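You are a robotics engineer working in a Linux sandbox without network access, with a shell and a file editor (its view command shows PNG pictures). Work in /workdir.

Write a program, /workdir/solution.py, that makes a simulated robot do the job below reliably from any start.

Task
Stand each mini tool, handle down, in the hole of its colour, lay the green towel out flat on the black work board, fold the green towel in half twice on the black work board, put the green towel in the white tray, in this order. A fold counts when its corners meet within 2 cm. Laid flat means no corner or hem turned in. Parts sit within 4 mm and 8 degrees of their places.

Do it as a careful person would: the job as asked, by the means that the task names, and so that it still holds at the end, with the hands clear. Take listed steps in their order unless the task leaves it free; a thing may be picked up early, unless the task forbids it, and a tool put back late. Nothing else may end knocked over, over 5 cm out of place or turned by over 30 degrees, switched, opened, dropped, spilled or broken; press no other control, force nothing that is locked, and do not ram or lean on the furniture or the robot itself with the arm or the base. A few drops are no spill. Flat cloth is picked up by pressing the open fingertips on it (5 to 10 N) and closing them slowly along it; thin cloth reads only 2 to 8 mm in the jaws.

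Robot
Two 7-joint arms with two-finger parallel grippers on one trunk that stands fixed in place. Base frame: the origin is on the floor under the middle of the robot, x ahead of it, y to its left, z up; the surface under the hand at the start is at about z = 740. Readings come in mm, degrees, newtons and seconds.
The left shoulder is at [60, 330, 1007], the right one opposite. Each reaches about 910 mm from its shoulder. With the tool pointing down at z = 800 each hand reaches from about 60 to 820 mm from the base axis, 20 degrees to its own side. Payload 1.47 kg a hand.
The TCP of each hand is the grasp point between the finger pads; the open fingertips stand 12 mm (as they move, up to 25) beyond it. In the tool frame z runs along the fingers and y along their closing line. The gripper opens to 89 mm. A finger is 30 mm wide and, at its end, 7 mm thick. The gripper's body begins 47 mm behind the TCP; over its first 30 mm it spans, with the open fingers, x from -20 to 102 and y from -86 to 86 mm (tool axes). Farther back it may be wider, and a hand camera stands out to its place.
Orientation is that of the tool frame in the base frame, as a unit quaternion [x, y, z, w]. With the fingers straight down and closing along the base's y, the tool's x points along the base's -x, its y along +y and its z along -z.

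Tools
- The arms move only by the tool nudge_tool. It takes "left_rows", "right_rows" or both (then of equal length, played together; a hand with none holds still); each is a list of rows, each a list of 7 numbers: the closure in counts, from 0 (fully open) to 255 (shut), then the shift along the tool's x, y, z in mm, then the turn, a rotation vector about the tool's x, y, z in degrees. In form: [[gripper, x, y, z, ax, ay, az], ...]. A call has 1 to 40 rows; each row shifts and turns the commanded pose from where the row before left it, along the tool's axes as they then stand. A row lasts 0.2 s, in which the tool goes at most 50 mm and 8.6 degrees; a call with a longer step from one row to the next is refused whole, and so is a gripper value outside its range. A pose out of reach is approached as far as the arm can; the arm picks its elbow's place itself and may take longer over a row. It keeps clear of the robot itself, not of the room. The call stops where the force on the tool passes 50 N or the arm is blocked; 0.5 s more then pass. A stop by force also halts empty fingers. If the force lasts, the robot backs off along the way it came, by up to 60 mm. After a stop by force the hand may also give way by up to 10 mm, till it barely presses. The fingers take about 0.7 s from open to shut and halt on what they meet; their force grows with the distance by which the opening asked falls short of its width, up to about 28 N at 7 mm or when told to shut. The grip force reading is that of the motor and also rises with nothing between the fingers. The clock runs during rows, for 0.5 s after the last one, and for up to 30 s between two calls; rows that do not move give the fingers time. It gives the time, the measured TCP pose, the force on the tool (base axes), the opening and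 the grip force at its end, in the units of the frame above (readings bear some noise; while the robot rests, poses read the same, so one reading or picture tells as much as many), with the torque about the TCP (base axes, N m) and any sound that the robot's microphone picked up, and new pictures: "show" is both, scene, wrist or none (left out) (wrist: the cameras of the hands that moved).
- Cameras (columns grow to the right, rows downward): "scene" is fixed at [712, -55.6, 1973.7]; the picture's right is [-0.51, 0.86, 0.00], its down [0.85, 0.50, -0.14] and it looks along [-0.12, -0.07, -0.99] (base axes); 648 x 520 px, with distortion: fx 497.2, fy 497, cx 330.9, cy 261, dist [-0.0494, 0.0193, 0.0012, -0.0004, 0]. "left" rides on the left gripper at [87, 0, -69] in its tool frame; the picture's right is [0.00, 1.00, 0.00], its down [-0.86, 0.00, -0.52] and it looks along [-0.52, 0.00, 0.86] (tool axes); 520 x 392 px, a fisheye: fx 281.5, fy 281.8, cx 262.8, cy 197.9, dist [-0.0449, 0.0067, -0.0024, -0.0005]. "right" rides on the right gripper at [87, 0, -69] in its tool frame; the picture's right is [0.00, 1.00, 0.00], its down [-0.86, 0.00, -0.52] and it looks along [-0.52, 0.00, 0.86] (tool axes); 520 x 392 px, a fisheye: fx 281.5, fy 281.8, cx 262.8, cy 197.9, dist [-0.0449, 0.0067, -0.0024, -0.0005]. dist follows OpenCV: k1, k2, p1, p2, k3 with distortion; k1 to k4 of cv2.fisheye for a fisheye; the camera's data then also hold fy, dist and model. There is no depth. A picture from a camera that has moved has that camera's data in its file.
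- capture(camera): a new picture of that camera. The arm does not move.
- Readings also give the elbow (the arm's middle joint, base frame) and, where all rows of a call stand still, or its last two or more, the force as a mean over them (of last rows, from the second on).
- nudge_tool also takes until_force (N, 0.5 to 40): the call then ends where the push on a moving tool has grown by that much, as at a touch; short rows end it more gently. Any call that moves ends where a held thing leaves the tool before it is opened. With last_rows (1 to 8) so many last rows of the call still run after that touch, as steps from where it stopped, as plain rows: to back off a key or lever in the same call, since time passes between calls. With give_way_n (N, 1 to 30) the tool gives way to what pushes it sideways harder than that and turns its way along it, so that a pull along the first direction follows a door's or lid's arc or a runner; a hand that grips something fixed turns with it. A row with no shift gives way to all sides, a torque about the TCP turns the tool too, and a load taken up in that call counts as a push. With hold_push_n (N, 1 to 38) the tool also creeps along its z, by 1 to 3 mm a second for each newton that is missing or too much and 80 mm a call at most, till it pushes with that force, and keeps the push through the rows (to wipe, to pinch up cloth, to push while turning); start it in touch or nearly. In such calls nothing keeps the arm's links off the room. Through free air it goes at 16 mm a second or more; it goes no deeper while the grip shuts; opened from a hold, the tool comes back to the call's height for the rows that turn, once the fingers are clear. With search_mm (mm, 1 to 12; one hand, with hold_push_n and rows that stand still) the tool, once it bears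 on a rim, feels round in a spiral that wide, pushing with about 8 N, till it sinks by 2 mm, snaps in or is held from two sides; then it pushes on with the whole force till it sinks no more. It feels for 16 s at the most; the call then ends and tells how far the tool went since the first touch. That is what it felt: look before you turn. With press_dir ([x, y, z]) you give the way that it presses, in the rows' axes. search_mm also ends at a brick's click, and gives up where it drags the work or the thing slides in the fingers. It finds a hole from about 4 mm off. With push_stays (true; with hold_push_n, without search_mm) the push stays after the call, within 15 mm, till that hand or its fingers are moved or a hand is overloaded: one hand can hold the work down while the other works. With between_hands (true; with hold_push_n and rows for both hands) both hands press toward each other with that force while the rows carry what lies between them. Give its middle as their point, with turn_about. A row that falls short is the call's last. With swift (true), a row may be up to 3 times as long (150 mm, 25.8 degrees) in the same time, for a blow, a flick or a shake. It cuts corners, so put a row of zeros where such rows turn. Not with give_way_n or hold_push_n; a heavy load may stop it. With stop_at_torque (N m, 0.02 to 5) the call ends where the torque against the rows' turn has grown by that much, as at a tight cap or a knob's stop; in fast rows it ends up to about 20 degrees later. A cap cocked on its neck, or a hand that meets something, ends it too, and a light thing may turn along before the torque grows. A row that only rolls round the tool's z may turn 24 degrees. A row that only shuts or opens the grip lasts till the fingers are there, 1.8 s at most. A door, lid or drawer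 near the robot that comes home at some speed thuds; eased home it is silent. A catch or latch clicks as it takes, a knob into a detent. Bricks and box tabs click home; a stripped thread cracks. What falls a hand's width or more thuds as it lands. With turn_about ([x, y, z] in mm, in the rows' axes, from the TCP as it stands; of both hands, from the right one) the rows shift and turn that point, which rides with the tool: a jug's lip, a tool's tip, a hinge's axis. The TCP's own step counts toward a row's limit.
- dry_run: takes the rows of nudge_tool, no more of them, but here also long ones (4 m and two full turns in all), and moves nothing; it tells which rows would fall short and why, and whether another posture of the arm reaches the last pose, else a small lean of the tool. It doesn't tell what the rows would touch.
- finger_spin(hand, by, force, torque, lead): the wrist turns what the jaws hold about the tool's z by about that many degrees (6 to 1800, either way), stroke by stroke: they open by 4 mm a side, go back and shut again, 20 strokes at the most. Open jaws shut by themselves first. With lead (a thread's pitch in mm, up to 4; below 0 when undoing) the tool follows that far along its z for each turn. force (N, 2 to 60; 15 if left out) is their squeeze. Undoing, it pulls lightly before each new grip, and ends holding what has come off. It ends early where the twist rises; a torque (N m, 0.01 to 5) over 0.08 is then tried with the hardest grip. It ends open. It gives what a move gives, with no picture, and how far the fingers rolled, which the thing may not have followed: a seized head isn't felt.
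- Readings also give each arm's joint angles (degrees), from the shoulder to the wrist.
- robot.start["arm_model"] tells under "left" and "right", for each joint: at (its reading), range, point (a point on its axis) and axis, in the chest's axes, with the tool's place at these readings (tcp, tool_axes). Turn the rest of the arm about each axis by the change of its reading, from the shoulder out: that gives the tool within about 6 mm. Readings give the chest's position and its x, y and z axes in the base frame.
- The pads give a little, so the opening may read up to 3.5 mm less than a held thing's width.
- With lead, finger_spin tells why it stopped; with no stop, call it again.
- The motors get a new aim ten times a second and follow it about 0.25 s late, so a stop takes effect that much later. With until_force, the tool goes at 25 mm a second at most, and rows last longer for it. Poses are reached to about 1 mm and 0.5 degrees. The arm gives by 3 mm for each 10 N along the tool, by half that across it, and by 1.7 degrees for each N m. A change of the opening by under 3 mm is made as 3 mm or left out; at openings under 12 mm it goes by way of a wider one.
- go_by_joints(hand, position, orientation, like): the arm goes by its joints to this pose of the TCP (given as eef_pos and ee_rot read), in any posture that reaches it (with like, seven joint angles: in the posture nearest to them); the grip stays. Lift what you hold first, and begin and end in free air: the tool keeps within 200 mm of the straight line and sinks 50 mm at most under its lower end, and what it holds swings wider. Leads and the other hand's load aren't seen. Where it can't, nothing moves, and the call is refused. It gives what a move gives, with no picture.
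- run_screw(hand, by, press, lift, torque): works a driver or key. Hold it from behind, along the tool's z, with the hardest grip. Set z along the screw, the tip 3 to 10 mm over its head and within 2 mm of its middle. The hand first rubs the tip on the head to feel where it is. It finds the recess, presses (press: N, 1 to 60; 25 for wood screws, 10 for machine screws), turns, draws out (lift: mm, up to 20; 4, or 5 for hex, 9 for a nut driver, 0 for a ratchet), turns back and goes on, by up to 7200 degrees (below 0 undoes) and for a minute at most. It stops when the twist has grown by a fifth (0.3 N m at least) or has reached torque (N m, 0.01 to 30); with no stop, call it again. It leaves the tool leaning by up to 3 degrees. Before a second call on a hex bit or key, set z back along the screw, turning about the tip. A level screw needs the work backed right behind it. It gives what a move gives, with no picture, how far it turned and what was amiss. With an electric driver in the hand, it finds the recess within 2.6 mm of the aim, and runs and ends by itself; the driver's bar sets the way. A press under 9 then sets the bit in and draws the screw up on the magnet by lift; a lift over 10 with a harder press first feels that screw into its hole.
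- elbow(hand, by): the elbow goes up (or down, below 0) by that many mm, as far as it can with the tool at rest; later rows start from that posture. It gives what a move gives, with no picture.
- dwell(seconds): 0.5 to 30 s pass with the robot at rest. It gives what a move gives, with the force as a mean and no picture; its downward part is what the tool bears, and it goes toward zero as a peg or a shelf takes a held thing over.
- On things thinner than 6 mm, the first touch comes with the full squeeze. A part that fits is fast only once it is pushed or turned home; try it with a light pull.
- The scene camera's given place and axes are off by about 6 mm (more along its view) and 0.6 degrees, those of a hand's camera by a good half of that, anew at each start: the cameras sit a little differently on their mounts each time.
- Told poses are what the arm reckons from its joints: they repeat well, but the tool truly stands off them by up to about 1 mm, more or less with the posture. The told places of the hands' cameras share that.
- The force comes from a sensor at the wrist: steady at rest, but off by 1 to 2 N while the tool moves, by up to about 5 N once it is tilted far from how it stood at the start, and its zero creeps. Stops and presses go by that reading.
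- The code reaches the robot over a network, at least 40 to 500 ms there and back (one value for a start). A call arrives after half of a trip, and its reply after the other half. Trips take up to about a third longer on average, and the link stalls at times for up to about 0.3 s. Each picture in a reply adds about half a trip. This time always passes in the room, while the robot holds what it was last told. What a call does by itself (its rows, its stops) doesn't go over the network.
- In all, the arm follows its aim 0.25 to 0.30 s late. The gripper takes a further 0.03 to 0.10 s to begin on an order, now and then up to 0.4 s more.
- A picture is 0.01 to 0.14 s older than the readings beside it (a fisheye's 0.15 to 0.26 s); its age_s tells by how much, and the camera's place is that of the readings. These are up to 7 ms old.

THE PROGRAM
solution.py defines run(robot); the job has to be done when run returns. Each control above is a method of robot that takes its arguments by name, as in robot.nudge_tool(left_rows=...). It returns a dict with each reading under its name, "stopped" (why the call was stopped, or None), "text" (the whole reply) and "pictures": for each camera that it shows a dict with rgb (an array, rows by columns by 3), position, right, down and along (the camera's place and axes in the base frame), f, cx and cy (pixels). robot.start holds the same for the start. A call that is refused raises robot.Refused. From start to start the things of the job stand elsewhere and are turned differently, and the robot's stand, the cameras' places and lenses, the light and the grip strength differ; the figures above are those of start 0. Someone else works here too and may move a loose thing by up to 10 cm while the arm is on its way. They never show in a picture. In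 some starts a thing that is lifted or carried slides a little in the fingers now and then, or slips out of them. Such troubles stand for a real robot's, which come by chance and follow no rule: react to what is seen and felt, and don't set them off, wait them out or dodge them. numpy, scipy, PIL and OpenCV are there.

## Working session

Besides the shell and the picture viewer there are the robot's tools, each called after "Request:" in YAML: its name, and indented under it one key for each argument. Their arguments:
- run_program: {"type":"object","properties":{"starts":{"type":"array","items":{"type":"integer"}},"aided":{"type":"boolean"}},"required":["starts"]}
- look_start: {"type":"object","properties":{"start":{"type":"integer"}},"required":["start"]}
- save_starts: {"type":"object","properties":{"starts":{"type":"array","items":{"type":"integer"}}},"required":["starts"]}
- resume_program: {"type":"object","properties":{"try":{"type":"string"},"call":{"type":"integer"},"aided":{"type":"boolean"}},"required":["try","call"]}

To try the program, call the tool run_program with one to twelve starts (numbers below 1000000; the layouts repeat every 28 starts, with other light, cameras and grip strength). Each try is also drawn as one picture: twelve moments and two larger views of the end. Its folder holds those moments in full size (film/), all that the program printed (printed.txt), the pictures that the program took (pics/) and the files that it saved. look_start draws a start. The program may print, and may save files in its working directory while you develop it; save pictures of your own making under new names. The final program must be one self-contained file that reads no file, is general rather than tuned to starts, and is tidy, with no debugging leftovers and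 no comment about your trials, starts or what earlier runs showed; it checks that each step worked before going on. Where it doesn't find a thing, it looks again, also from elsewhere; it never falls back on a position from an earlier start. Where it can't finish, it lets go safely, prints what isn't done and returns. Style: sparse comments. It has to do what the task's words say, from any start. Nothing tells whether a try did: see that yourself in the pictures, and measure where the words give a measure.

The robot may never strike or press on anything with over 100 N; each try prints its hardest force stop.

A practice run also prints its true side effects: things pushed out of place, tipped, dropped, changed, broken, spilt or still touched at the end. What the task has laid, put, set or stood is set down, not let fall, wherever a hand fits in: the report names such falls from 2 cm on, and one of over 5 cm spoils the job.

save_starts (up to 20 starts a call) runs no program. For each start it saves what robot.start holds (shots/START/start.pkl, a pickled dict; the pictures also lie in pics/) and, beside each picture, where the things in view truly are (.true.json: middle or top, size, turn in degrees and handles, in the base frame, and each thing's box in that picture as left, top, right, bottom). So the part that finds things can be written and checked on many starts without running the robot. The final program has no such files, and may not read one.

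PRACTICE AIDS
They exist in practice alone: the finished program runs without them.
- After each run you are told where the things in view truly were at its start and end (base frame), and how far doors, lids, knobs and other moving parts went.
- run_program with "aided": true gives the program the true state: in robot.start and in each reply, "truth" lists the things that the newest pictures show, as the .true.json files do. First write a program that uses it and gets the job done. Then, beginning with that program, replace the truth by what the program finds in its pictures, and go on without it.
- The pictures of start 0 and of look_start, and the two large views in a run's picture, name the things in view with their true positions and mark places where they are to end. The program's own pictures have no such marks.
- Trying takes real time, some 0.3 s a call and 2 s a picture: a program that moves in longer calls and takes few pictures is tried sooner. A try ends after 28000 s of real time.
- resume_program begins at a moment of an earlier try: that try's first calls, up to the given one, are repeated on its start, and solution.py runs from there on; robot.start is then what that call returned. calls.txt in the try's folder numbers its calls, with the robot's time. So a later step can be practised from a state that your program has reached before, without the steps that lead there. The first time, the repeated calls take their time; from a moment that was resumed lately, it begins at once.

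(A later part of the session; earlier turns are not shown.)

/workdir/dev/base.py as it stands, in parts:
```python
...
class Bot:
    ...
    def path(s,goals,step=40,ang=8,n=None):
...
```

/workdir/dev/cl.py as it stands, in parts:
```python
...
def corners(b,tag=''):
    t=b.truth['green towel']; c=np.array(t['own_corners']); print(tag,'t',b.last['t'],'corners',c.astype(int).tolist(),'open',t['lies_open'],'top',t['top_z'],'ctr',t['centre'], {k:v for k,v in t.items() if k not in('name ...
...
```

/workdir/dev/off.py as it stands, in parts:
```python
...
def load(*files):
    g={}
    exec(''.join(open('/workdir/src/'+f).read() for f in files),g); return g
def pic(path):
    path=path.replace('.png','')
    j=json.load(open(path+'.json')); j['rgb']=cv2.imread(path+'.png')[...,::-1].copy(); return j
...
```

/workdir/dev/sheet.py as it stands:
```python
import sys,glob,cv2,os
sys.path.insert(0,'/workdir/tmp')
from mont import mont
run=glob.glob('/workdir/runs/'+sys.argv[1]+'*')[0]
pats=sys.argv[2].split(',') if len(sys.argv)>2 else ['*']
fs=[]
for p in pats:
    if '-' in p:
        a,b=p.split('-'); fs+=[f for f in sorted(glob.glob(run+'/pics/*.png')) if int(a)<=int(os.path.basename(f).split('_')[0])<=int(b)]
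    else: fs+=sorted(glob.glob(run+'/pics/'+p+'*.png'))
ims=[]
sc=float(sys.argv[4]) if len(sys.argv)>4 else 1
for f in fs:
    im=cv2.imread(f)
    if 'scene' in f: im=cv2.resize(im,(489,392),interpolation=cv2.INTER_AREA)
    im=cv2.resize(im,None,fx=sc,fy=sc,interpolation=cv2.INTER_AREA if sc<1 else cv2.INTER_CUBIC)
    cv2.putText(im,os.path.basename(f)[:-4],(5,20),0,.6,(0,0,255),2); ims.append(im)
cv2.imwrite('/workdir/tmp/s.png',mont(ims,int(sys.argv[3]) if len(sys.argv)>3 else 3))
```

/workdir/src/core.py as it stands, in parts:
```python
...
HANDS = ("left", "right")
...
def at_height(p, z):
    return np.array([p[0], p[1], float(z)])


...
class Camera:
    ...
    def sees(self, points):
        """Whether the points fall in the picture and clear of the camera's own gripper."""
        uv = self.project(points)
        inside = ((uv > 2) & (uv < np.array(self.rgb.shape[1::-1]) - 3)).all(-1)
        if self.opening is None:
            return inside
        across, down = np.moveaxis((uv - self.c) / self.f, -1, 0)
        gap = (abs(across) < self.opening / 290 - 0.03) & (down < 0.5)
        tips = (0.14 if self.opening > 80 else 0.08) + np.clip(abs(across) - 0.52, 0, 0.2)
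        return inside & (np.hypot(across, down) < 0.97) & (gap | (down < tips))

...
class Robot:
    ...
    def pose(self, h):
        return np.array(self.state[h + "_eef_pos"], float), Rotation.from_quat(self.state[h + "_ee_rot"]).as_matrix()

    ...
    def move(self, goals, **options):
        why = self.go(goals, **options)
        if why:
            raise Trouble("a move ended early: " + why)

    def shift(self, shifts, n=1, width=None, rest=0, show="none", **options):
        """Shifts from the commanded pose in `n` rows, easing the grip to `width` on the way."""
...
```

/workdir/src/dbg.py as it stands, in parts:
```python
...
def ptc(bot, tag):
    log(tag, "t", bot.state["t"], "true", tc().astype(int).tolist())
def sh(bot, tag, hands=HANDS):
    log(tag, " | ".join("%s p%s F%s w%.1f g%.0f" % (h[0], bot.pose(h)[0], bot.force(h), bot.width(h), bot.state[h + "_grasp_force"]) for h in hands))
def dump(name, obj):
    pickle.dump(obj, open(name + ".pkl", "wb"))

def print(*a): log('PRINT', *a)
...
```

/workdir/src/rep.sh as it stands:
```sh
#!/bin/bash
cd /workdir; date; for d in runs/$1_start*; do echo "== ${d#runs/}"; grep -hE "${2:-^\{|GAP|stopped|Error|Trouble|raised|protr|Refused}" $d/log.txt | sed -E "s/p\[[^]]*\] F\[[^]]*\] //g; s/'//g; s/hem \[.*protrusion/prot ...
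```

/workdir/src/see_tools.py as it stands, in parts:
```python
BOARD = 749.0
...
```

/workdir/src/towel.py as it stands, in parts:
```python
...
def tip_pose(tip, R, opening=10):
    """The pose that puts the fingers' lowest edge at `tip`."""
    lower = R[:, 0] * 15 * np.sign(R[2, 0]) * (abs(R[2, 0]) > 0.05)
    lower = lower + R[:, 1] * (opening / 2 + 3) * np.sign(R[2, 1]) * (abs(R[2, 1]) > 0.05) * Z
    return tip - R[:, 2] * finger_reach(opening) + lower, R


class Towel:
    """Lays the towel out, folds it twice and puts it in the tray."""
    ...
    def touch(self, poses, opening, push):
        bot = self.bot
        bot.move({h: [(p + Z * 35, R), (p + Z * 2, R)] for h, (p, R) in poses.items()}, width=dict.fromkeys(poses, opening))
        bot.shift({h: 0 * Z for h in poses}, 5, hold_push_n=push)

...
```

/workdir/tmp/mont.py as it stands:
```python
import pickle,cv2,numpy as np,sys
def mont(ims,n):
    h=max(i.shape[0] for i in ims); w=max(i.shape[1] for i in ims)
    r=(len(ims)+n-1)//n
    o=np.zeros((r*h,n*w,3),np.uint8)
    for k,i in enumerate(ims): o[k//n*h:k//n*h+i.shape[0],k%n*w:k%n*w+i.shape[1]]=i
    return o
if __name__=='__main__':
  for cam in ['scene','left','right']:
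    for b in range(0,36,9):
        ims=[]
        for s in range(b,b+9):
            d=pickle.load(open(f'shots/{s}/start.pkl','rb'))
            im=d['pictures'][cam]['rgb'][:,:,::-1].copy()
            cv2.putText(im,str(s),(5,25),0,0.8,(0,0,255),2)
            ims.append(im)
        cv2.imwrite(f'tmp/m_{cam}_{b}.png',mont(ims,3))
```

Request:
run_program:
  starts: [56,57,58,60,62,80,63,64]
  aided: true

```text
start 56: the program ran to its end; ended at 238 s after 82 calls; force stops 0; side effects: none; picture: runs/017_start56/film.png
truly, at the start (base frame, mm): mini trowel middle [485.0, 230.0, 756.0], turned 179.0 degrees; mini dibber middle [529.0, 234.0, 756.0], turned 179.0 degrees; mini rake middle [573.0, 232.0, 758.0], turned 179.0 degrees; mini brush middle [617.0, 236.0, 756.0], turned 178.0 degrees; mini spade middle [661.0, 234.0, 756.0], turned 179.0 degrees; mini lifter middle [705.0, 233.0, 756.0], turned 179.0 degrees; mini tamper middle [749.0, 238.0, 756.0], turned 179.0 degrees; mini pick middle [793.0, 232.0, 756.0], turned 180.0 degrees; green towel middle [662.0, -113.0, 750.0], its own corners [[427.0, 11.0, 748.0], [468.0, -287.0, 752.0], [887.0, -232.0, 750.0], [846.0, 65.0, 750.0]], 100% lying open; black work board top [725.0, -135.0, 749.0], turned -90.0 degrees; tray top [625.0, -460.0, 753.0], turned -90.0 degrees; tool block middle [640.0, 93.0, 769.0], turned 0.0 degrees; black work board middle [725.0, -135.0, 744.0], turned -90.0 degrees; white tray middle [625.0, -460.0, 764.0], turned -90.0 degrees
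truly, at the end (base frame, mm): mini trowel middle [485.0, 230.0, 756.0], turned 179.0 degrees; mini dibber middle [529.0, 234.0, 756.0], turned 179.0 degrees; mini rake middle [573.0, 232.0, 758.0], turned 179.0 degrees; mini brush middle [617.0, 236.0, 756.0], turned 178.0 degrees; mini spade middle [661.0, 234.0, 756.0], turned 179.0 degrees; mini lifter middle [705.0, 233.0, 756.0], turned 179.0 degrees; mini tamper middle [749.0, 238.0, 756.0], turned 179.0 degrees; mini pick middle [793.0, 232.0, 756.0], turned 180.0 degrees; green towel middle [621.0, -441.0, 760.0], its own corners [[509.0, -373.0, 755.0], [526.0, -400.0, 754.0], [551.0, -366.0, 754.0], [517.0, -354.0, 771.0]], 29% lying open; black work board top [725.0, -135.0, 749.0], turned -90.0 degrees; tray top [625.0, -460.0, 753.0], turned -90.0 degrees; white tray middle [625.0, -460.0, 764.0], turned -90.0 degrees; tool block middle [640.0, 93.0, 769.0], turned 0.0 degrees; planted trough middle [495.0, -810.0, 790.0], turned -90.0 degrees; tube end middle [377.0, -719.0, 755.0], turned 37.0 degrees; tube end middle [333.0, -719.0, 755.0], turned 48.0 degrees

start 57: the program ran to its end; ended at 198 s after 81 calls; force stops 0; side effects: none; picture: runs/017_start57/film.png
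truly, at the start (base frame, mm): mini trowel middle [485.0, 230.0, 756.0], turned 179.0 degrees; mini dibber middle [529.0, 234.0, 756.0], turned 179.0 degrees; mini rake middle [573.0, 232.0, 758.0], turned 179.0 degrees; mini brush middle [617.0, 236.0, 756.0], turned 178.0 degrees; mini spade middle [661.0, 234.0, 756.0], turned 179.0 degrees; mini lifter middle [705.0, 233.0, 756.0], turned 179.0 degrees; mini tamper middle [749.0, 238.0, 756.0], turned 179.0 degrees; mini pick middle [793.0, 232.0, 756.0], turned 180.0 degrees; green towel middle [725.0, -178.0, 750.0], its own corners [[512.0, -18.0, 750.0], [506.0, -318.0, 752.0], [929.0, -331.0, 750.0], [934.0, -31.0, 750.0]], 100% lying open; black work board top [725.0, -135.0, 749.0], turned -90.0 degrees; tray top [625.0, -460.0, 753.0], turned -90.0 degrees
truly, at the end (base frame, mm): mini trowel middle [485.0, 230.0, 756.0], turned 179.0 degrees; mini dibber middle [529.0, 234.0, 756.0], turned 179.0 degrees; mini rake middle [573.0, 232.0, 758.0], turned 179.0 degrees; mini brush middle [617.0, 236.0, 756.0], turned 178.0 degrees; mini spade middle [661.0, 234.0, 756.0], turned 179.0 degrees; mini lifter middle [705.0, 233.0, 756.0], turned 179.0 degrees; mini tamper middle [749.0, 238.0, 756.0], turned 179.0 degrees; mini pick middle [793.0, 232.0, 756.0], turned 180.0 degrees; green towel middle [624.0, -463.0, 758.0], its own corners [[522.0, -398.0, 758.0], [515.0, -417.0, 754.0], [530.0, -394.0, 754.0], [524.0, -387.0, 754.0]], 27% lying open; black work board top [725.0, -135.0, 749.0], turned -90.0 degrees; tray top [625.0, -460.0, 753.0], turned -90.0 degrees; white tray middle [625.0, -460.0, 764.0], turned -90.0 degrees; tool block middle [640.0, 93.0, 769.0], turned 0.0 degrees; planted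 trough middle [495.0, -810.0, 790.0], turned -90.0 degrees; tube end middle [377.0, -719.0, 755.0], turned 37.0 degrees; tube end middle [333.0, -719.0, 755.0], turned 48.0 degrees
truly, parts that move: light switch rocker turns from -7 (shut) to 7 (open) degrees: 7 at the start, 7 to 7 on the way, 7 at the end

start 58: the program ran to its end; ended at 213 s after 77 calls; force stops 0; side effects: none; picture: runs/017_start58/film.png
truly, at the start (base frame, mm): mini trowel middle [485.0, 230.0, 756.0], turned 179.0 degrees; mini dibber middle [529.0, 234.0, 756.0], turned 179.0 degrees; mini rake middle [573.0, 232.0, 758.0], turned 179.0 degrees; mini brush middle [617.0, 236.0, 756.0], turned 178.0 degrees; mini spade middle [661.0, 234.0, 756.0], turned 179.0 degrees; mini lifter middle [705.0, 233.0, 756.0], turned 179.0 degrees; mini tamper middle [749.0, 238.0, 756.0], turned 179.0 degrees; mini pick middle [793.0, 232.0, 756.0], turned 180.0 degrees; green towel middle [699.0, -161.0, 750.0], its own corners [[466.0, -32.0, 750.0], [502.0, -329.0, 752.0], [922.0, -284.0, 750.0], [886.0, 14.0, 750.0]], 100% lying open; black work board top [725.0, -135.0, 749.0], turned -90.0 degrees; tray top [625.0, -460.0, 753.0], turned -90.0 degrees; black work board middle [725.0, -135.0, 744.0], turned -90.0 degrees; tool block middle [640.0, 93.0, 769.0], turned 0.0 degrees; white tray middle [625.0, -460.0, 764.0], turned -90.0 degrees
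truly, at the end (base frame, mm): mini trowel middle [485.0, 230.0, 756.0], turned 179.0 degrees; mini dibber middle [529.0, 234.0, 756.0], turned 179.0 degrees; mini rake middle [573.0, 232.0, 758.0], turned 179.0 degrees; mini brush middle [617.0, 236.0, 756.0], turned 178.0 degrees; mini spade middle [661.0, 234.0, 756.0], turned 179.0 degrees; mini lifter middle [705.0, 233.0, 756.0], turned 179.0 degrees; mini tamper middle [749.0, 238.0, 756.0], turned 179.0 degrees; mini pick middle [793.0, 232.0, 756.0], turned 180.0 degrees; green towel middle [633.0, -408.0, 765.0], its own corners [[491.0, -393.0, 754.0], [514.0, -386.0, 754.0], [631.0, -316.0, 750.0], [627.0, -300.0, 753.0]], 36% lying open; black work board top [725.0, -135.0, 749.0], turned -90.0 degrees; tray top [625.0, -460.0, 753.0], turned -90.0 degrees; white tray middle [625.0, -460.0, 764.0], turned -90.0 degrees; tool block middle [640.0, 93.0, 769.0], turned 0.0 degrees; black work board middle [725.0, -135.0, 744.0], turned -90.0 degrees
truly, parts that move: light switch rocker turns from -7 (shut) to 7 (open) degrees: 7 at the start, 7 to 7 on the way, 7 at the end

start 60: the program ran to its end; ended at 240 s after 83 calls; force stops 0; side effects: none; picture: runs/017_start60/film.png
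truly, at the start (base frame, mm): mini trowel middle [485.0, 230.0, 756.0], turned 179.0 degrees; mini dibber middle [529.0, 234.0, 756.0], turned 179.0 degrees; mini rake middle [573.0, 232.0, 758.0], turned 179.0 degrees; mini brush middle [617.0, 236.0, 756.0], turned 178.0 degrees; mini spade middle [661.0, 234.0, 756.0], turned 179.0 degrees; mini lifter middle [705.0, 233.0, 756.0], turned 179.0 degrees; mini tamper middle [749.0, 238.0, 756.0], turned 179.0 degrees; mini pick middle [793.0, 232.0, 756.0], turned 180.0 degrees; green towel middle [628.0, -124.0, 749.0], its own corners [[402.0, 14.0, 741.0], [425.0, -285.0, 743.0], [846.0, -256.0, 750.0], [822.0, 44.0, 750.0]], 100% lying open; black work board top [725.0, -135.0, 749.0], turned -90.0 degrees; tray top [625.0, -460.0, 753.0], turned -90.0 degrees; black work board middle [725.0, -135.0, 744.0], turned -90.0 degrees; tool block middle [640.0, 93.0, 769.0], turned 0.0 degrees
truly, at the end (base frame, mm): mini trowel middle [485.0, 230.0, 756.0], turned 179.0 degrees; mini dibber middle [529.0, 234.0, 756.0], turned 179.0 degrees; mini rake middle [573.0, 232.0, 758.0], turned 179.0 degrees; mini brush middle [617.0, 236.0, 756.0], turned 178.0 degrees; mini spade middle [661.0, 234.0, 756.0], turned 179.0 degrees; mini lifter middle [705.0, 233.0, 756.0], turned 179.0 degrees; mini tamper middle [749.0, 238.0, 756.0], turned 179.0 degrees; mini pick middle [793.0, 232.0, 756.0], turned 180.0 degrees; green towel middle [637.0, -429.0, 762.0], its own corners [[490.0, -432.0, 755.0], [500.0, -429.0, 754.0], [671.0, -315.0, 750.0], [635.0, -285.0, 750.0]], 38% lying open; black work board top [725.0, -135.0, 749.0], turned -90.0 degrees; tray top [625.0, -460.0, 753.0], turned -90.0 degrees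; white tray middle [625.0, -460.0, 764.0], turned -90.0 degrees; tool block middle [640.0, 93.0, 769.0], turned 0.0 degrees; planted trough middle [495.0, -810.0, 790.0], turned -90.0 degrees; tube end middle [377.0, -719.0, 755.0], turned 37.0 degrees; tube end middle [333.0, -719.0, 755.0], turned 48.0 degrees
truly, parts that move: light switch rocker turns from -7 (shut) to 7 (open) degrees: 7 at the start, 7 to 7 on the way, 7 at the end

start 62: the program ran to its end; ended at 216 s after 89 calls; force stops 0; side effects: none; picture: runs/017_start62/film.png
truly, at the start (base frame, mm): mini trowel middle [485.0, 230.0, 756.0], turned 179.0 degrees; mini dibber middle [529.0, 234.0, 756.0], turned 179.0 degrees; mini rake middle [573.0, 232.0, 758.0], turned 179.0 degrees; mini brush middle [617.0, 236.0, 756.0], turned 178.0 degrees; mini spade middle [661.0, 234.0, 756.0], turned 179.0 degrees; mini lifter middle [705.0, 233.0, 756.0], turned 179.0 degrees; mini tamper middle [749.0, 238.0, 756.0], turned 179.0 degrees; mini pick middle [793.0, 232.0, 756.0], turned 180.0 degrees; green towel middle [669.0, -176.0, 750.0], its own corners [[460.0, -11.0, 750.0], [447.0, -311.0, 752.0], [869.0, -333.0, 750.0], [882.0, -33.0, 750.0]], 100% lying open; black work board top [725.0, -135.0, 749.0], turned -90.0 degrees; tray top [625.0, -460.0, 753.0], turned -90.0 degrees; tool block middle [640.0, 93.0, 769.0], turned 0.0 degrees
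truly, at the end (base frame, mm): mini trowel middle [485.0, 230.0, 756.0], turned 179.0 degrees; mini dibber middle [529.0, 234.0, 756.0], turned 179.0 degrees; mini rake middle [573.0, 232.0, 758.0], turned 179.0 degrees; mini brush middle [617.0, 236.0, 756.0], turned 178.0 degrees; mini spade middle [661.0, 234.0, 756.0], turned 179.0 degrees; mini lifter middle [705.0, 233.0, 756.0], turned 179.0 degrees; mini tamper middle [749.0, 238.0, 756.0], turned 179.0 degrees; mini pick middle [793.0, 232.0, 756.0], turned 180.0 degrees; green towel middle [633.0, -463.0, 759.0], its own corners [[511.0, -403.0, 754.0], [532.0, -406.0, 754.0], [546.0, -384.0, 754.0], [562.0, -396.0, 757.0]], 28% lying open; black work board top [725.0, -135.0, 749.0], turned -90.0 degrees; tray top [625.0, -460.0, 753.0], turned -90.0 degrees; white tray middle [625.0, -460.0, 764.0], turned -90.0 degrees; tool block middle [640.0, 93.0, 769.0], turned 0.0 degrees; planted trough middle [495.0, -810.0, 790.0], turned -90.0 degrees; tube end middle [377.0, -719.0, 755.0], turned 37.0 degrees; tube end middle [333.0, -719.0, 755.0], turned 48.0 degrees
truly, parts that move: light switch rocker turns from -7 (shut) to 7 (open) degrees: 7 at the start, 7 to 7 on the way, 7 at the end

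start 80: the program ran to its end; ended at 56 s after 18 calls; force stops 0; side effects: none; picture: runs/017_start80/film.png
truly, at the start (base frame, mm): mini trowel middle [485.0, 280.0, 756.0], turned 179.0 degrees; mini dibber middle [529.0, 284.0, 756.0], turned 179.0 degrees; mini rake middle [573.0, 282.0, 758.0], turned 179.0 degrees; mini brush middle [617.0, 286.0, 756.0], turned 178.0 degrees; mini spade middle [661.0, 284.0, 756.0], turned 179.0 degrees; mini lifter middle [705.0, 283.0, 756.0], turned 179.0 degrees; mini tamper middle [749.0, 288.0, 756.0], turned 179.0 degrees; mini pick middle [793.0, 282.0, 756.0], turned 180.0 degrees; green towel middle [613.0, -109.0, 749.0], its own corners [[360.0, -33.0, 741.0], [455.0, -308.0, 766.0], [856.0, -182.0, 750.0], [759.0, 101.0, 750.0]], 100% lying open; black work board top [725.0, -85.0, 749.0], turned -90.0 degrees; tray top [625.0, -410.0, 753.0], turned -90.0 degrees
truly, at the end (base frame, mm): mini trowel middle [485.0, 280.0, 756.0], turned 179.0 degrees; mini dibber middle [529.0, 284.0, 756.0], turned 179.0 degrees; mini rake middle [573.0, 282.0, 758.0], turned 179.0 degrees; mini brush middle [617.0, 286.0, 756.0], turned 178.0 degrees; mini spade middle [661.0, 284.0, 756.0], turned 179.0 degrees; mini lifter middle [705.0, 283.0, 756.0], turned 179.0 degrees; mini tamper middle [749.0, 288.0, 756.0], turned 179.0 degrees; mini pick middle [793.0, 282.0, 756.0], turned 180.0 degrees; green towel middle [613.0, -109.0, 749.0], its own corners [[360.0, -33.0, 741.0], [455.0, -308.0, 766.0], [856.0, -182.0, 750.0], [759.0, 101.0, 750.0]], 100% lying open; black work board top [725.0, -85.0, 749.0], turned -90.0 degrees; tray top [625.0, -410.0, 753.0], turned -90.0 degrees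; black work board middle [725.0, -85.0, 744.0], turned -90.0 degrees; tool block middle [640.0, 143.0, 769.0], turned 0.0 degrees; white tray middle [625.0, -410.0, 764.0], turned -90.0 degrees
truly, parts that move: light switch rocker turns from -7 (shut) to 7 (open) degrees: 7 at the start, 7 to 7 on the way, 7 at the end

start 63: the program ran to its end; ended at 52 s after 17 calls; force stops 0; side effects: none; picture: runs/017_start63/film.png
truly, at the start (base frame, mm): mini trowel middle [485.0, 230.0, 756.0], turned 179.0 degrees; mini dibber middle [529.0, 234.0, 756.0], turned 179.0 degrees; mini rake middle [573.0, 232.0, 758.0], turned 179.0 degrees; mini brush middle [617.0, 236.0, 756.0], turned 178.0 degrees; mini spade middle [661.0, 234.0, 756.0], turned 179.0 degrees; mini lifter middle [705.0, 233.0, 756.0], turned 179.0 degrees; mini tamper middle [749.0, 238.0, 756.0], turned 179.0 degrees; mini pick middle [793.0, 232.0, 756.0], turned 180.0 degrees; green towel middle [634.0, -102.0, 749.0], its own corners [[386.0, -10.0, 741.0], [464.0, -299.0, 752.0], [873.0, -189.0, 750.0], [792.0, 96.0, 750.0]], 100% lying open; black work board top [725.0, -135.0, 749.0], turned -90.0 degrees; tray top [625.0, -460.0, 753.0], turned -90.0 degrees
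truly, at the end (base frame, mm): mini trowel middle [485.0, 230.0, 756.0], turned 179.0 degrees; mini dibber middle [529.0, 234.0, 756.0], turned 179.0 degrees; mini rake middle [573.0, 232.0, 758.0], turned 179.0 degrees; mini brush middle [617.0, 236.0, 756.0], turned 178.0 degrees; mini spade middle [661.0, 234.0, 756.0], turned 179.0 degrees; mini lifter middle [705.0, 233.0, 756.0], turned 179.0 degrees; mini tamper middle [749.0, 238.0, 756.0], turned 179.0 degrees; mini pick middle [793.0, 232.0, 756.0], turned 180.0 degrees; green towel middle [634.0, -102.0, 749.0], its own corners [[386.0, -10.0, 741.0], [464.0, -299.0, 752.0], [873.0, -189.0, 750.0], [792.0, 96.0, 750.0]], 100% lying open; black work board top [725.0, -135.0, 749.0], turned -90.0 degrees; tray top [625.0, -460.0, 753.0], turned -90.0 degrees; black work board middle [725.0, -135.0, 744.0], turned -90.0 degrees; tool block middle [644.0, 109.0, 770.0], turned 8.0 degrees
truly, parts that move: light switch rocker turns from -7 (shut) to 7 (open) degrees: 7 at the start, 7 to 7 on the way, 7 at the end

start 64: the program ran to its end; ended at 138 s after 56 calls; force stops 0; side effects: none; picture: runs/017_start64/film.png
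truly, at the start (base frame, mm): mini trowel middle [485.0, 230.0, 756.0], turned 179.0 degrees; mini dibber middle [529.0, 234.0, 756.0], turned 179.0 degrees; mini rake middle [573.0, 232.0, 758.0], turned 179.0 degrees; mini brush middle [617.0, 236.0, 756.0], turned 178.0 degrees; mini spade middle [661.0, 234.0, 756.0], turned 179.0 degrees; mini lifter middle [705.0, 233.0, 756.0], turned 179.0 degrees; mini tamper middle [749.0, 238.0, 756.0], turned 179.0 degrees; mini pick middle [793.0, 232.0, 756.0], turned 180.0 degrees; green towel middle [680.0, -112.0, 750.0], its own corners [[480.0, 63.0, 750.0], [452.0, -236.0, 752.0], [872.0, -279.0, 750.0], [899.0, 20.0, 750.0]], 100% lying open; black work board top [725.0, -135.0, 749.0], turned -90.0 degrees; tray top [625.0, -460.0, 753.0], turned -90.0 degrees
truly, at the end (base frame, mm): mini trowel middle [485.0, 230.0, 756.0], turned 179.0 degrees; mini dibber middle [529.0, 234.0, 756.0], turned 179.0 degrees; mini rake middle [573.0, 232.0, 758.0], turned 179.0 degrees; mini brush middle [617.0, 236.0, 756.0], turned 178.0 degrees; mini spade middle [661.0, 234.0, 756.0], turned 179.0 degrees; mini lifter middle [705.0, 233.0, 756.0], turned 179.0 degrees; mini tamper middle [749.0, 238.0, 756.0], turned 179.0 degrees; mini pick middle [793.0, 232.0, 756.0], turned 180.0 degrees; green towel middle [678.0, -117.0, 750.0], its own corners [[481.0, 62.0, 750.0], [461.0, -235.0, 752.0], [865.0, -289.0, 750.0], [884.0, 10.0, 750.0]], 98% lying open; black work board top [725.0, -135.0, 749.0], turned -90.0 degrees; tray top [625.0, -460.0, 753.0], turned -90.0 degrees; tool block middle [641.0, 94.0, 770.0], turned 0.0 degrees; black work board middle [725.0, -135.0, 744.0], turned -90.0 degrees
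truly, parts that move: light switch rocker turns from -7 (shut) to 7 (open) degrees: 7 at the start, 7 to 7 on the way, 7 at the end
```

```bash
cd /workdir; for s in 56 57 58 60 62; do echo == $s; grep -E "^\{|SPOT|raised|GAP|stroke|laid|Trouble|stopped" runs/017_start$s/log.txt | sed -E "s/p\[[^]]*\] F\[[^]]*\] //g; s/'//g; s/ +/ /g; s/, 7[0-9][0-9]\]/]/g" ; done; for s in 80 63 64; do echo == $s; grep -vE "^  File|^    |Traceback" runs/017_start$s/log.txt | cut -c1-200; done
```

```text
== 56
{s: 0}
 raised l w2.4 g27 | r w2.4 g26
 laid t 110.0 true [[464, 15], [462, -285], [470, -290], [473, 10]]
 before stroke t 116.3 true [[464, 16], [463, -285], [471, -289], [472, 10]]
GAP1 fold1 [9, -5] [8, -5] real 371
 SPOT left-mid0 [5. 1.4] left-mid3 [-3.5 6.4] right [188.1 -4.7]
 raised l w2.9 g28 | r w2.4 g8
 laid t 176.4 true [[466, -101], [496, -131], [511, -117], [474, -101]]
 before stroke t 182.6 true [[467, -102], [497, -133], [512, -118], [476, -102]]
GAP2 fold1 [9, 0] [13, 16] fold2 [33, -29] [37, -13]
 raised l w7.9 g0 | r w13.6 g23
GAP3 fold1 [8, 19] [25, 34] fold2 [17, -27] [34, -12] t 238.0 real 812
== 57
{d1: 18, in1: 8, s: 0}
 raised l w2.3 g28 | r w2.3 g28
 laid t 98.2 true [[468, 14], [465, -287], [469, -290], [475, 10]]
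 before stroke t 103.0 true [[468, 14], [465, -287], [469, -290], [475, 10]]
GAP1 fold1 [8, -4] [3, -4] real 324
 SPOT left-mid0 [3.7 2. ] left-mid3 [-1.8 6. ] right [187.3 -2.9]
 raised l w3.0 g28 | r w1.9 g28
 laid t 147.1 true [[472, -100], [463, -155], [477, -129], [473, -101]]
 before stroke t 151.7 true [[471, -101], [461, -155], [475, -129], [472, -100]]
GAP2 fold1 [1, 1] [13, 26] fold2 [-6, -53] [6, -28]
 raised l w8.4 g0 | r w3.0 g28
GAP3 fold1 [2, 11] [15, 23] fold2 [-7, -19] [6, -7] t 198.1 real 695
== 58
{k1: 140, d2: 0, s: 0}
 raised l w2.4 g23 | r w2.4 g24
 laid t 101.0 true [[466, 13], [463, -286], [466, -290], [473, 10]]
 before stroke t 106.8 true [[465, 13], [463, -286], [466, -290], [473, 10]]
GAP1 fold1 [8, -4] [3, -4] real 312
 SPOT left-mid0 [-0.6 2.7] left-mid3 [-6.1 6.7] right [184.2 -3. ]
 raised l w2.4 g27 | r w2.4 g10
 laid t 158.6 true [[468, -104], [494, -101], [589, -142], [586, -47, 801]]
GAP2 fold1 [129, 72] [96, -39] fold2 [27, 4] [-6, -107]
 raised l w31.6 g0 | r w2.4 g27
GAP3 fold1 [136, 93] [117, 70] fold2 [23, 7] [4, -16] t 213.1 real 688
== 60
{sp: 2, d1: 14, e1: -5, s: 0}
 raised l w2.4 g28 | r w2.4 g28
 laid t 112.0 true [[464, 15], [463, -285], [469, -289], [473, 11]]
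 before stroke t 118.1 true [[464, 16], [463, -285], [469, -289], [473, 11]]
GAP1 fold1 [8, -5] [6, -4] real 349
 SPOT left-mid0 [2.6 2.1] left-mid3 [-4.4 6.6] right [188.5 -2.5]
 raised l w2.4 g28 | r w2.4 g10
 laid t 170.0 true [[465, -105], [471, -117], [625, -170], [602, -10]]
 before stroke t 176.8 true [[465, -106], [472, -117], [626, -172], [604, -12]]
GAP2 fold1 [139, 96] [154, -55] fold2 [7, -9] [22, -160]
 raised l w6.9 g0 | r w2.4 g28
GAP3 fold1 [145, 147] [171, 114] fold2 [10, 3] [36, -30] t 239.3 real 784
== 62
{k1: 40, d1: 14, in1: 8, k2: 45, s: 0}
 raised l w2.5 g28 | r w2.5 g25
 laid t 107.7 true [[465, 14], [464, -286], [469, -290], [472, 10]]
 before stroke t 112.3 true [[465, 14], [464, -286], [469, -290], [472, 10]]
GAP1 fold1 [8, -4] [5, -4] real 340
 SPOT left-mid0 [4.3 2.9] left-mid3 [-2.2 6.9] right [185.4 -2.4]
 raised l w3.1 g28 | r w2.5 g27
 laid t 163.9 true [[468, -104], [473, -122], [490, -98], [503, -110]]
 before stroke t 169.0 true [[468, -103], [473, -123], [489, -97], [503, -108]]
GAP2 fold1 [35, -4] [15, 26] fold2 [6, -20] [-14, 10]
 raised l w8.1 g0 | r w3.7 g28
GAP3 fold1 [51, 7] [14, 22] fold2 [21, -3] [-16, 12] t 215.6 real 808
== 80
{'hands': ['right'], 'xr': 170, 'd1': 16, 'k1': 100, 'k2': 100, 's': 50}
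survey t 34.2 [639.2 143.1 789. ] -0.05 true [640.0, 143.0, 769.0] 0.0 err [-4.7 -1.5 -0.4  0.1  0.4  0.1] [-0.2  3.9  0.1  0.  -0.2  0.5] missing []
<run_path>.Trouble: the towel is not in sight

PRINT CRASH
== 63
{'d1': 15, 'in1': 7, 's': 0}
survey t 31.9 [643.6 108.6 789. ] 7.96 true [644.0, 109.0, 770.0] 8.0 err [ 1.   1.3 -0.8 -0.4  0.1 -0.3] [-1.3  0.3  6.1 -0.2 -0.1 -0.4] missing [3]
<run_path>.Trouble: the towel is not in sight

PRINT CRASH
== 64
{'d1': 15, 'in1': 10, 'lean2': 12, 's': 0}
survey t 34.2 [640.8  94.4 789. ] 0.21 true [641.0, 94.0, 770.0] 0.0 err [ 0.5 -0.4  1.1 -0.2  0.4 -0.2] [ 0.2  1.4 -2.1  0.   0.  -0.3] missing []
  look t 39.4 centre [ 674.3 -107.6] yaw -5.6 [419.1 419.1] [297.3 297.3] area 0.983 true [[480, 63], [452, -236], [872, -279], [899, 20]] err [-1.5  0.4]
  tray [ 626.3 -457.6] 0 true [625.0, -460.0, 764.0] edge 444.96714118923467
 SLIDE [ -1.8 -31.4] turn 6 to [ 672.5 -139.1]
  look t 66.0 centre [ 675.  -112.9] yaw -6.3 [412.7 404.4] [294.3 292.2] area 0.922 true [[481, 62], [463, -235], [867, -288], [893, 6]] err [-1.   0.9]
 SLIDE [ -2.5 -26.2] turn 6 to [ 672.5 -139.1]
  look t 90.2 centre [ 673.3 -112.6] yaw -6.4 [407.7 405.4] [294.6 291.9] area 0.921 true [[481, 62], [461, -235], [864, -289], [890, 7]] err [-0.7  1.1]
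 SLIDE [ -0.8 -26.4] turn 6 to [ 672.5 -139.1]
  look t 115.2 centre [ 672.  -113.1] yaw -6.4 [406.6 401.4] [296.5 295.1] area 0.918 true [[481, 62], [461, -235], [865, -289], [888, 7]] err [-1.7  0.6]
 SLIDE [  0.5 -25.9] turn 6 to [ 672.5 -139.1]
  look t 138.4 centre [ 671.8 -112.4] yaw -6.0 [404.2 404.3] [294.5 295.5] area 0.917 true [[481, 62], [461, -235], [865, -289], [884, 10]] err [-1.   0.6]
<run_path>.Trouble: the towel is not on the board

PRINT CRASH
```

```bash
cd /workdir; ls runs/017_start64/pics/*.png | xargs -n1 basename | tr '\n' ' '; ls runs/017_start63/pics/*.png | xargs -n1 basename | tr '\n' ' '; ls runs/017_start80/pics/*.png | xargs -n1 basename | tr '\n' ' '; python3 - <<'E'
import cv2,glob,numpy as np,sys
sys.path.insert(0,'tmp')
from mont import mont
ims=[]
for s,idx in ((64,(-6,-1)),(63,(-5,-4)),(80,(-5,-4))):
    fs=sorted(glob.glob(f'runs/017_start{s}/pics/*right.png'))
    for i in idx:
        im=cv2.imread(fs[i]); cv2.putText(im,f'{s} '+fs[i][-13:-4],(5,20),0,.6,(0,0,255),2); ims.append(im)
cv2.imwrite('tmp/s.png',mont(ims,3))
E
```

```text
000_left.png 000_right.png 000_scene.png 003_left.png 004_left.png 005_left.png 007_left.png 009_left.png 012_right.png 013_right.png 017_right.png 019_right.png 021_right.png 033_right.png 035_right.png 048_right.png 049_right.png 063_right.png 064_right.png 076_right.png 077_right.png 000_left.png 000_right.png 000_scene.png 003_left.png 004_left.png 005_left.png 007_left.png 009_left.png 012_right.png 013_right.png 015_right.png 016_right.png 018_right.png 019_right.png 020_right.png 022_right.png 023_right.png 000_left.png 000_right.png 000_scene.png 003_left.png 004_left.png 005_left.png 007_left.png 010_left.png 013_right.png 014_right.png 016_right.png 017_right.png 019_right.png 020_right.png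 021_right.png 023_right.png 026_right.png 
```

View /workdir/tmp/s.png

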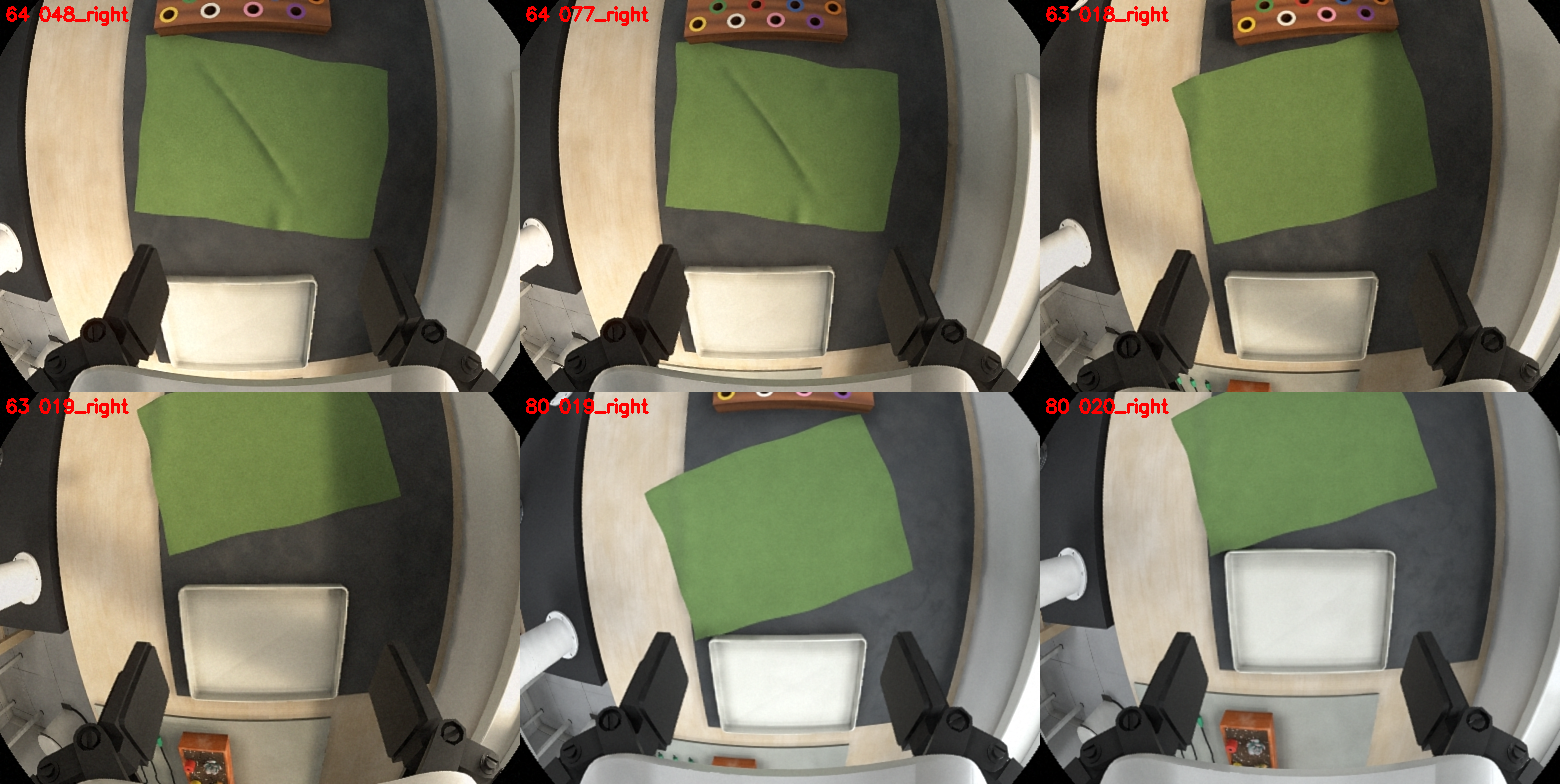

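```bash
cd /workdir; cat dev/off.py; python3 - <<'E'
import sys; sys.path.insert(0,'dev')
from off import *
E
```

```text
import sys,json,glob,pickle,time,os
import numpy as np, cv2
np.set_printoptions(precision=1,suppress=True,linewidth=170)
def load(*files):
    g={}
    exec(''.join(open('/workdir/src/'+f).read() for f in files),g); return g
def pic(path):
    path=path.replace('.png','')
    j=json.load(open(path+'.json')); j['rgb']=cv2.imread(path+'.png')[...,::-1].copy(); return j
S=json.load(open('/workdir/src/S.json'))
```

```bash
cd /workdir; python3 - <<'E'
import sys; sys.path.insert(0,'dev')
from off import *
g=load('core.py','see_tools.py','see_towel.py')
for f,t in (('017_start63/pics/018_right',[634,-102]),('017_start80/pics/019_right',[613,-109]),('017_start63/pics/015_right',[634,-102]),('017_start63/pics/016_right',[634,-102])):
    cam=g['Camera'](pic('runs/'+f),88.7)
    o=g['find_towel'](cam,t)
    print(f,o.whole,o.centre,o.lengths,o.widths,o.area/423/300, o.corners[:,:2].tolist())
    bad=~cam.sees(o.points); print(bad.mean(), o.points[bad][::20])
E
```

```text
017_start63/pics/018_right False [630.5 -96.8 751. ] [416.5 425.3] [283.5 297.2] 0.994554767533491 [[392.00000000024204, -11.000000000091063], [461.00000000017303, -285.99999999981605], [874.999999999759, -187.99999999991405], [793.9999999998399, 97.99999999979991]]
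0.0 []
017_start80/pics/019_right False [ 614.5 -100.5  751. ] [412.1 403.1] [289.  296.4] 0.9664893617021276 [[369.000000000244, -33.00000000007606], [475.000000000138, -301.9999999998071], [856.999999999756, -172.99999999993605], [756.9999999998561, 105.9999999997849]]
0.0 []
017_start63/pics/015_right False [ 600.3 -245.5  751. ] [276.2 275.8] [63.2  4.5] 0.11709219858156028 [[457.000000000177, -232.9999999998691], [470.000000000164, -294.9999999998071], [738.999999999895, -228.99999999987307], [734.999999999899, -224.99999999987705]]
0.0 []
017_start63/pics/016_right False [630.8 -98.8 751. ] [416.8 427.7] [294.4 296.3] 0.9989952718676123 [[392.00000000024204, -11.000000000091063], [462.000000000172, -296.999999999805], [874.999999999759, -185.9999999999161], [793.9999999998399, 98.99999999979889]]
0.0 []
```

```bash
cd /workdir; python3 - <<'E'
s=open('src/core.py').read()
s=s.replace("""        tips = (0.14 if self.opening > 80 else 0.08) + np.clip(abs(across) - 0.52, 0, 0.2)
""","""        tips = 0.14 + np.clip(1.3 * abs(abs(across) - 0.45) - 0.05, 0, 0.25) if self.opening > 80 else 0.08
""")
open('src/core.py','w').write(s)
import sys; sys.path.insert(0,'dev')
from off import *
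g=load('core.py','see_tools.py','see_towel.py')
for f,t in (('017_start63/pics/018_right',[634,-102]),('017_start80/pics/019_right',[613,-109]),('017_start80/pics/017_right',[634,-102]),('017_start63/pics/016_right',[634,-102])):
    cam=g['Camera'](pic('runs/'+f),88.7)
    o=g['find_towel'](cam,t)
    print(f,o.whole,o.centre,o.lengths,o.widths,o.area/423/300, o.corners[:,:2].round().tolist())
E
ls runs/017_start57/pics/*.png | xargs -n1 basename | tr '\n' ' '; grep -n "" runs/017_start57/calls.txt | sed -n 36,70p | cut -d: -f2 | awk '{printf "%s:%s ",$1,$2}'
```

```text
017_start63/pics/018_right True [ 631.5 -100.   751. ] [416.5 424.8] [297.1 297.2] 0.9968321513002364 [[392.0, -11.0], [465.0, -299.0], [875.0, -188.0], [794.0, 98.0]]
017_start80/pics/019_right True [ 609.5 -102.   751. ] [412.1 424.1] [288.  296.3] 0.9698857368006304 [[369.0, -33.0], [455.0, -308.0], [857.0, -173.0], [757.0, 106.0]]
017_start80/pics/017_right False [ 612.  -101.5  751. ] [409.9 411.1] [289.4 298.3] 0.9659929078014186 [[370.0, -32.0], [466.0, -305.0], [856.0, -175.0], [756.0, 106.0]]
017_start63/pics/016_right True [631.3 -99.3 751. ] [416.8 426.2] [296.8 296.3] 0.9992080378250592 [[392.0, -11.0], [464.0, -299.0], [875.0, -186.0], [794.0, 99.0]]
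000_left.png 000_right.png 000_scene.png 003_left.png 004_left.png 005_left.png 007_left.png 009_left.png 012_right.png 013_right.png 017_right.png 019_right.png 021_right.png 022_right.png 024_right.png 036_right.png 046_left.png 046_right.png 048_left.png 048_right.png 050_left.png 050_right.png 054_left.png 054_right.png 062_right.png 063_right.png 070_left.png 070_right.png 075_left.png 075_right.png 077_left.png 077_right.png 078_left.png 078_right.png 082_left.png 092_right.png 093_right.png 094_right.png 101_right.png 106_right.png 36:98.2 37:99.4 38:101.2 39:103.0 40:104.3 41:106.0 42:107.8 43:109.8 44:112.9 45:115.0 46:117.0 47:120.4 48:121.3 49:125.2 50:126.6 51:128.0 52:129.6 53:131.3 54:136.1 55:137.4 56:139.6 57:142.3 58:147.1 59:148.2 60:149.9 61:151.7 62:153.0 63:154.7 64:156.1 65:157.3 66:160.9 67:162.4 68:165.6 69:167.1 70:170.1 
```

```bash
cd /workdir; python3 dev/sheet.py 017_start57 050_left,054_left,063_right,070_left,075_left,075_right,077_left,078_left,082_left,093_right,094_right,106_right 4 0.75
```

```text
(no output)
```

View /workdir/tmp/s.png

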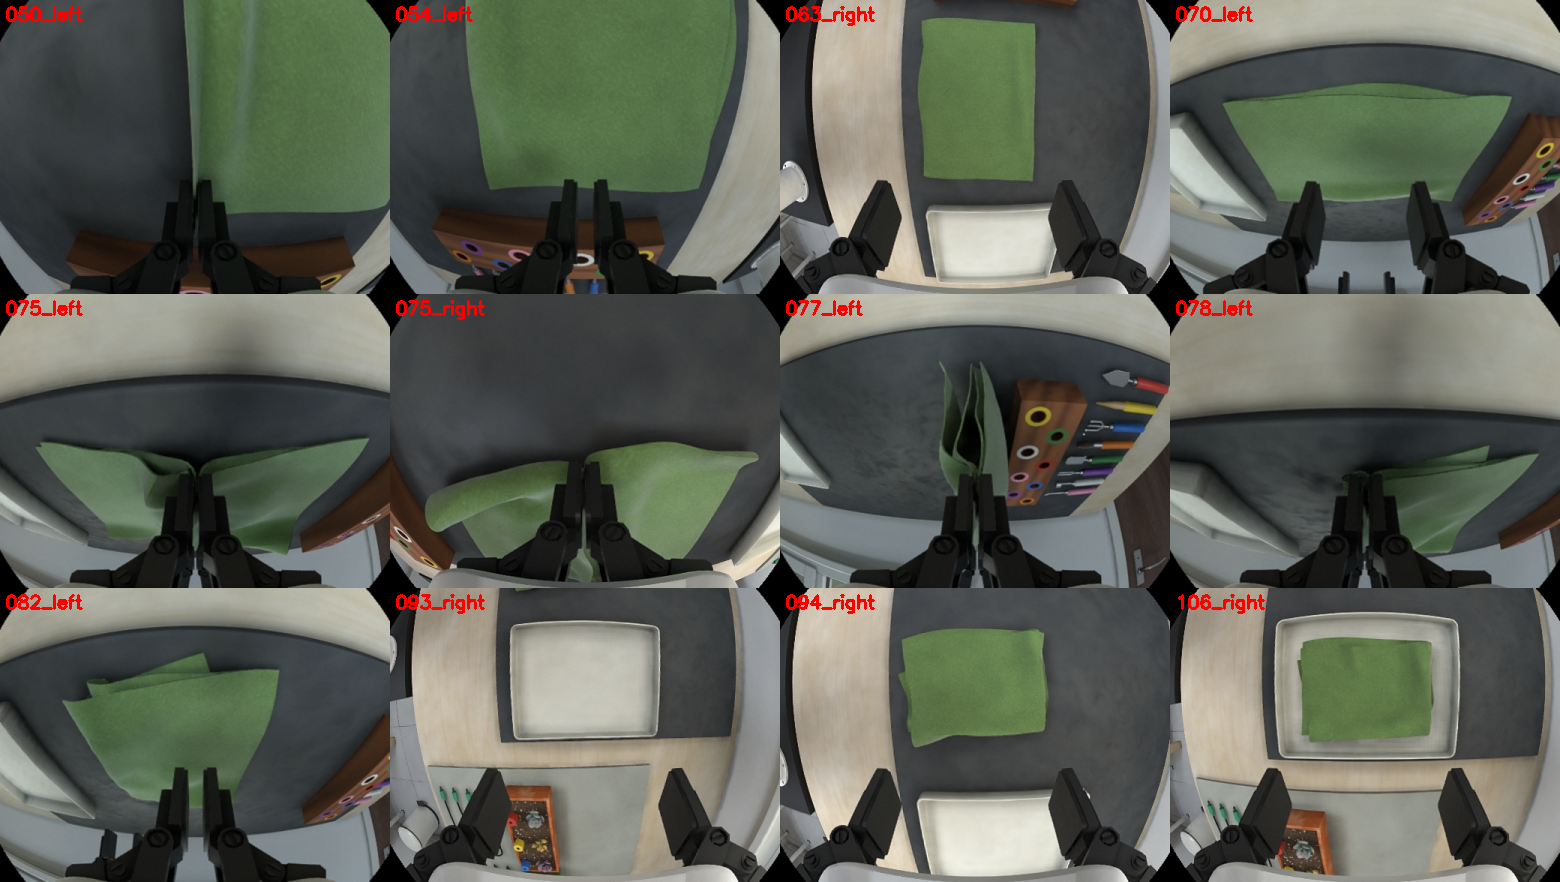

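```bash
cd /workdir/src; cat > x6.py <<'E'

V = dict(sp=3)
def run(robot):
    bot = Robot(robot)
    T = Towel(bot, None)
    ptc(bot, 'begin'); sh(bot, 'pose')
    base = {h: bot.pose(h) for h in HANDS}
    def stroke(push, amount, opening=8, dx=0, per=4):
        poses = {h: tip_pose(at_height(p + X * dx, BOARD + 4), R, opening) for h, (p, R) in base.items()}
        T.touch(poses, opening, push); sh(bot, ' touched')
        bot.shift(dict.fromkeys(poses, X * amount), math.ceil(abs(amount) / per), rest=1, hold_push_n=push, show='wrist'); sh(bot, ' dragged'); ptc(bot, ' ')
        bot.move({h: [(bot.pose(h)[0] + Z * 50, bot.pose(h)[1])] for h in HANDS}, look=True); ptc(bot, 'after %s' % [push, amount, opening, dx, per])
    stroke(3, 15); stroke(7, 15); stroke(7, 15, 50); stroke(12, 15, 8, -90); stroke(7, -30, 50, -90, 2)
E
python3 - <<'E'
import json; json.dump({"57":{}},open('/workdir/src/v.json','w'))
E
python3 mkx.py v.json core.py dbg.py see_tools.py tools.py see_towel.py towel.py dbg_towel.py x6.py
```

```text
built [57]
```

Request:
resume_program:
  try: "017_start57"
  call: 39
  aided: true

```text
start 57: the program ran to its end; ended at 141 s after 20 calls; force stops 0; side effects: none; picture: runs/018_start57/film.png
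truly, at the start (base frame, mm): mini trowel middle [485.0, 230.0, 756.0], turned 179.0 degrees; mini dibber middle [529.0, 234.0, 756.0], turned 179.0 degrees; mini rake middle [573.0, 232.0, 758.0], turned 179.0 degrees; mini brush middle [617.0, 236.0, 756.0], turned 178.0 degrees; mini spade middle [661.0, 234.0, 756.0], turned 179.0 degrees; mini lifter middle [705.0, 233.0, 756.0], turned 179.0 degrees; mini tamper middle [749.0, 238.0, 756.0], turned 179.0 degrees; mini pick middle [793.0, 232.0, 756.0], turned 180.0 degrees; green towel middle [725.0, -178.0, 750.0], its own corners [[512.0, -18.0, 750.0], [506.0, -318.0, 752.0], [929.0, -331.0, 750.0], [934.0, -31.0, 750.0]], 100% lying open; black work board top [725.0, -135.0, 749.0], turned -90.0 degrees; tray top [625.0, -460.0, 753.0], turned -90.0 degrees
truly, at the end (base frame, mm): mini trowel middle [485.0, 230.0, 756.0], turned 179.0 degrees; mini dibber middle [529.0, 234.0, 756.0], turned 179.0 degrees; mini rake middle [573.0, 232.0, 758.0], turned 179.0 degrees; mini brush middle [617.0, 236.0, 756.0], turned 178.0 degrees; mini spade middle [661.0, 234.0, 756.0], turned 179.0 degrees; mini lifter middle [705.0, 233.0, 756.0], turned 179.0 degrees; mini tamper middle [749.0, 238.0, 756.0], turned 179.0 degrees; mini pick middle [793.0, 232.0, 756.0], turned 180.0 degrees; green towel middle [587.0, -144.0, 751.0], its own corners [[483.0, 11.0, 751.0], [483.0, -288.0, 754.0], [487.0, -292.0, 750.0], [491.0, 7.0, 750.0]], 52% lying open; black work board top [725.0, -135.0, 749.0], turned -90.0 degrees; tray top [625.0, -460.0, 753.0], turned -90.0 degrees; tool block middle [640.0, 93.0, 769.0], turned 0.0 degrees; white tray middle [625.0, -460.0, 764.0], turned -90.0 degrees; black work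 board middle [725.0, -135.0, 744.0], turned -90.0 degrees
truly, parts that move: light switch rocker turns from -7 (shut) to 7 (open) degrees: 7 at the start, 7 to 7 on the way, 7 at the end
```

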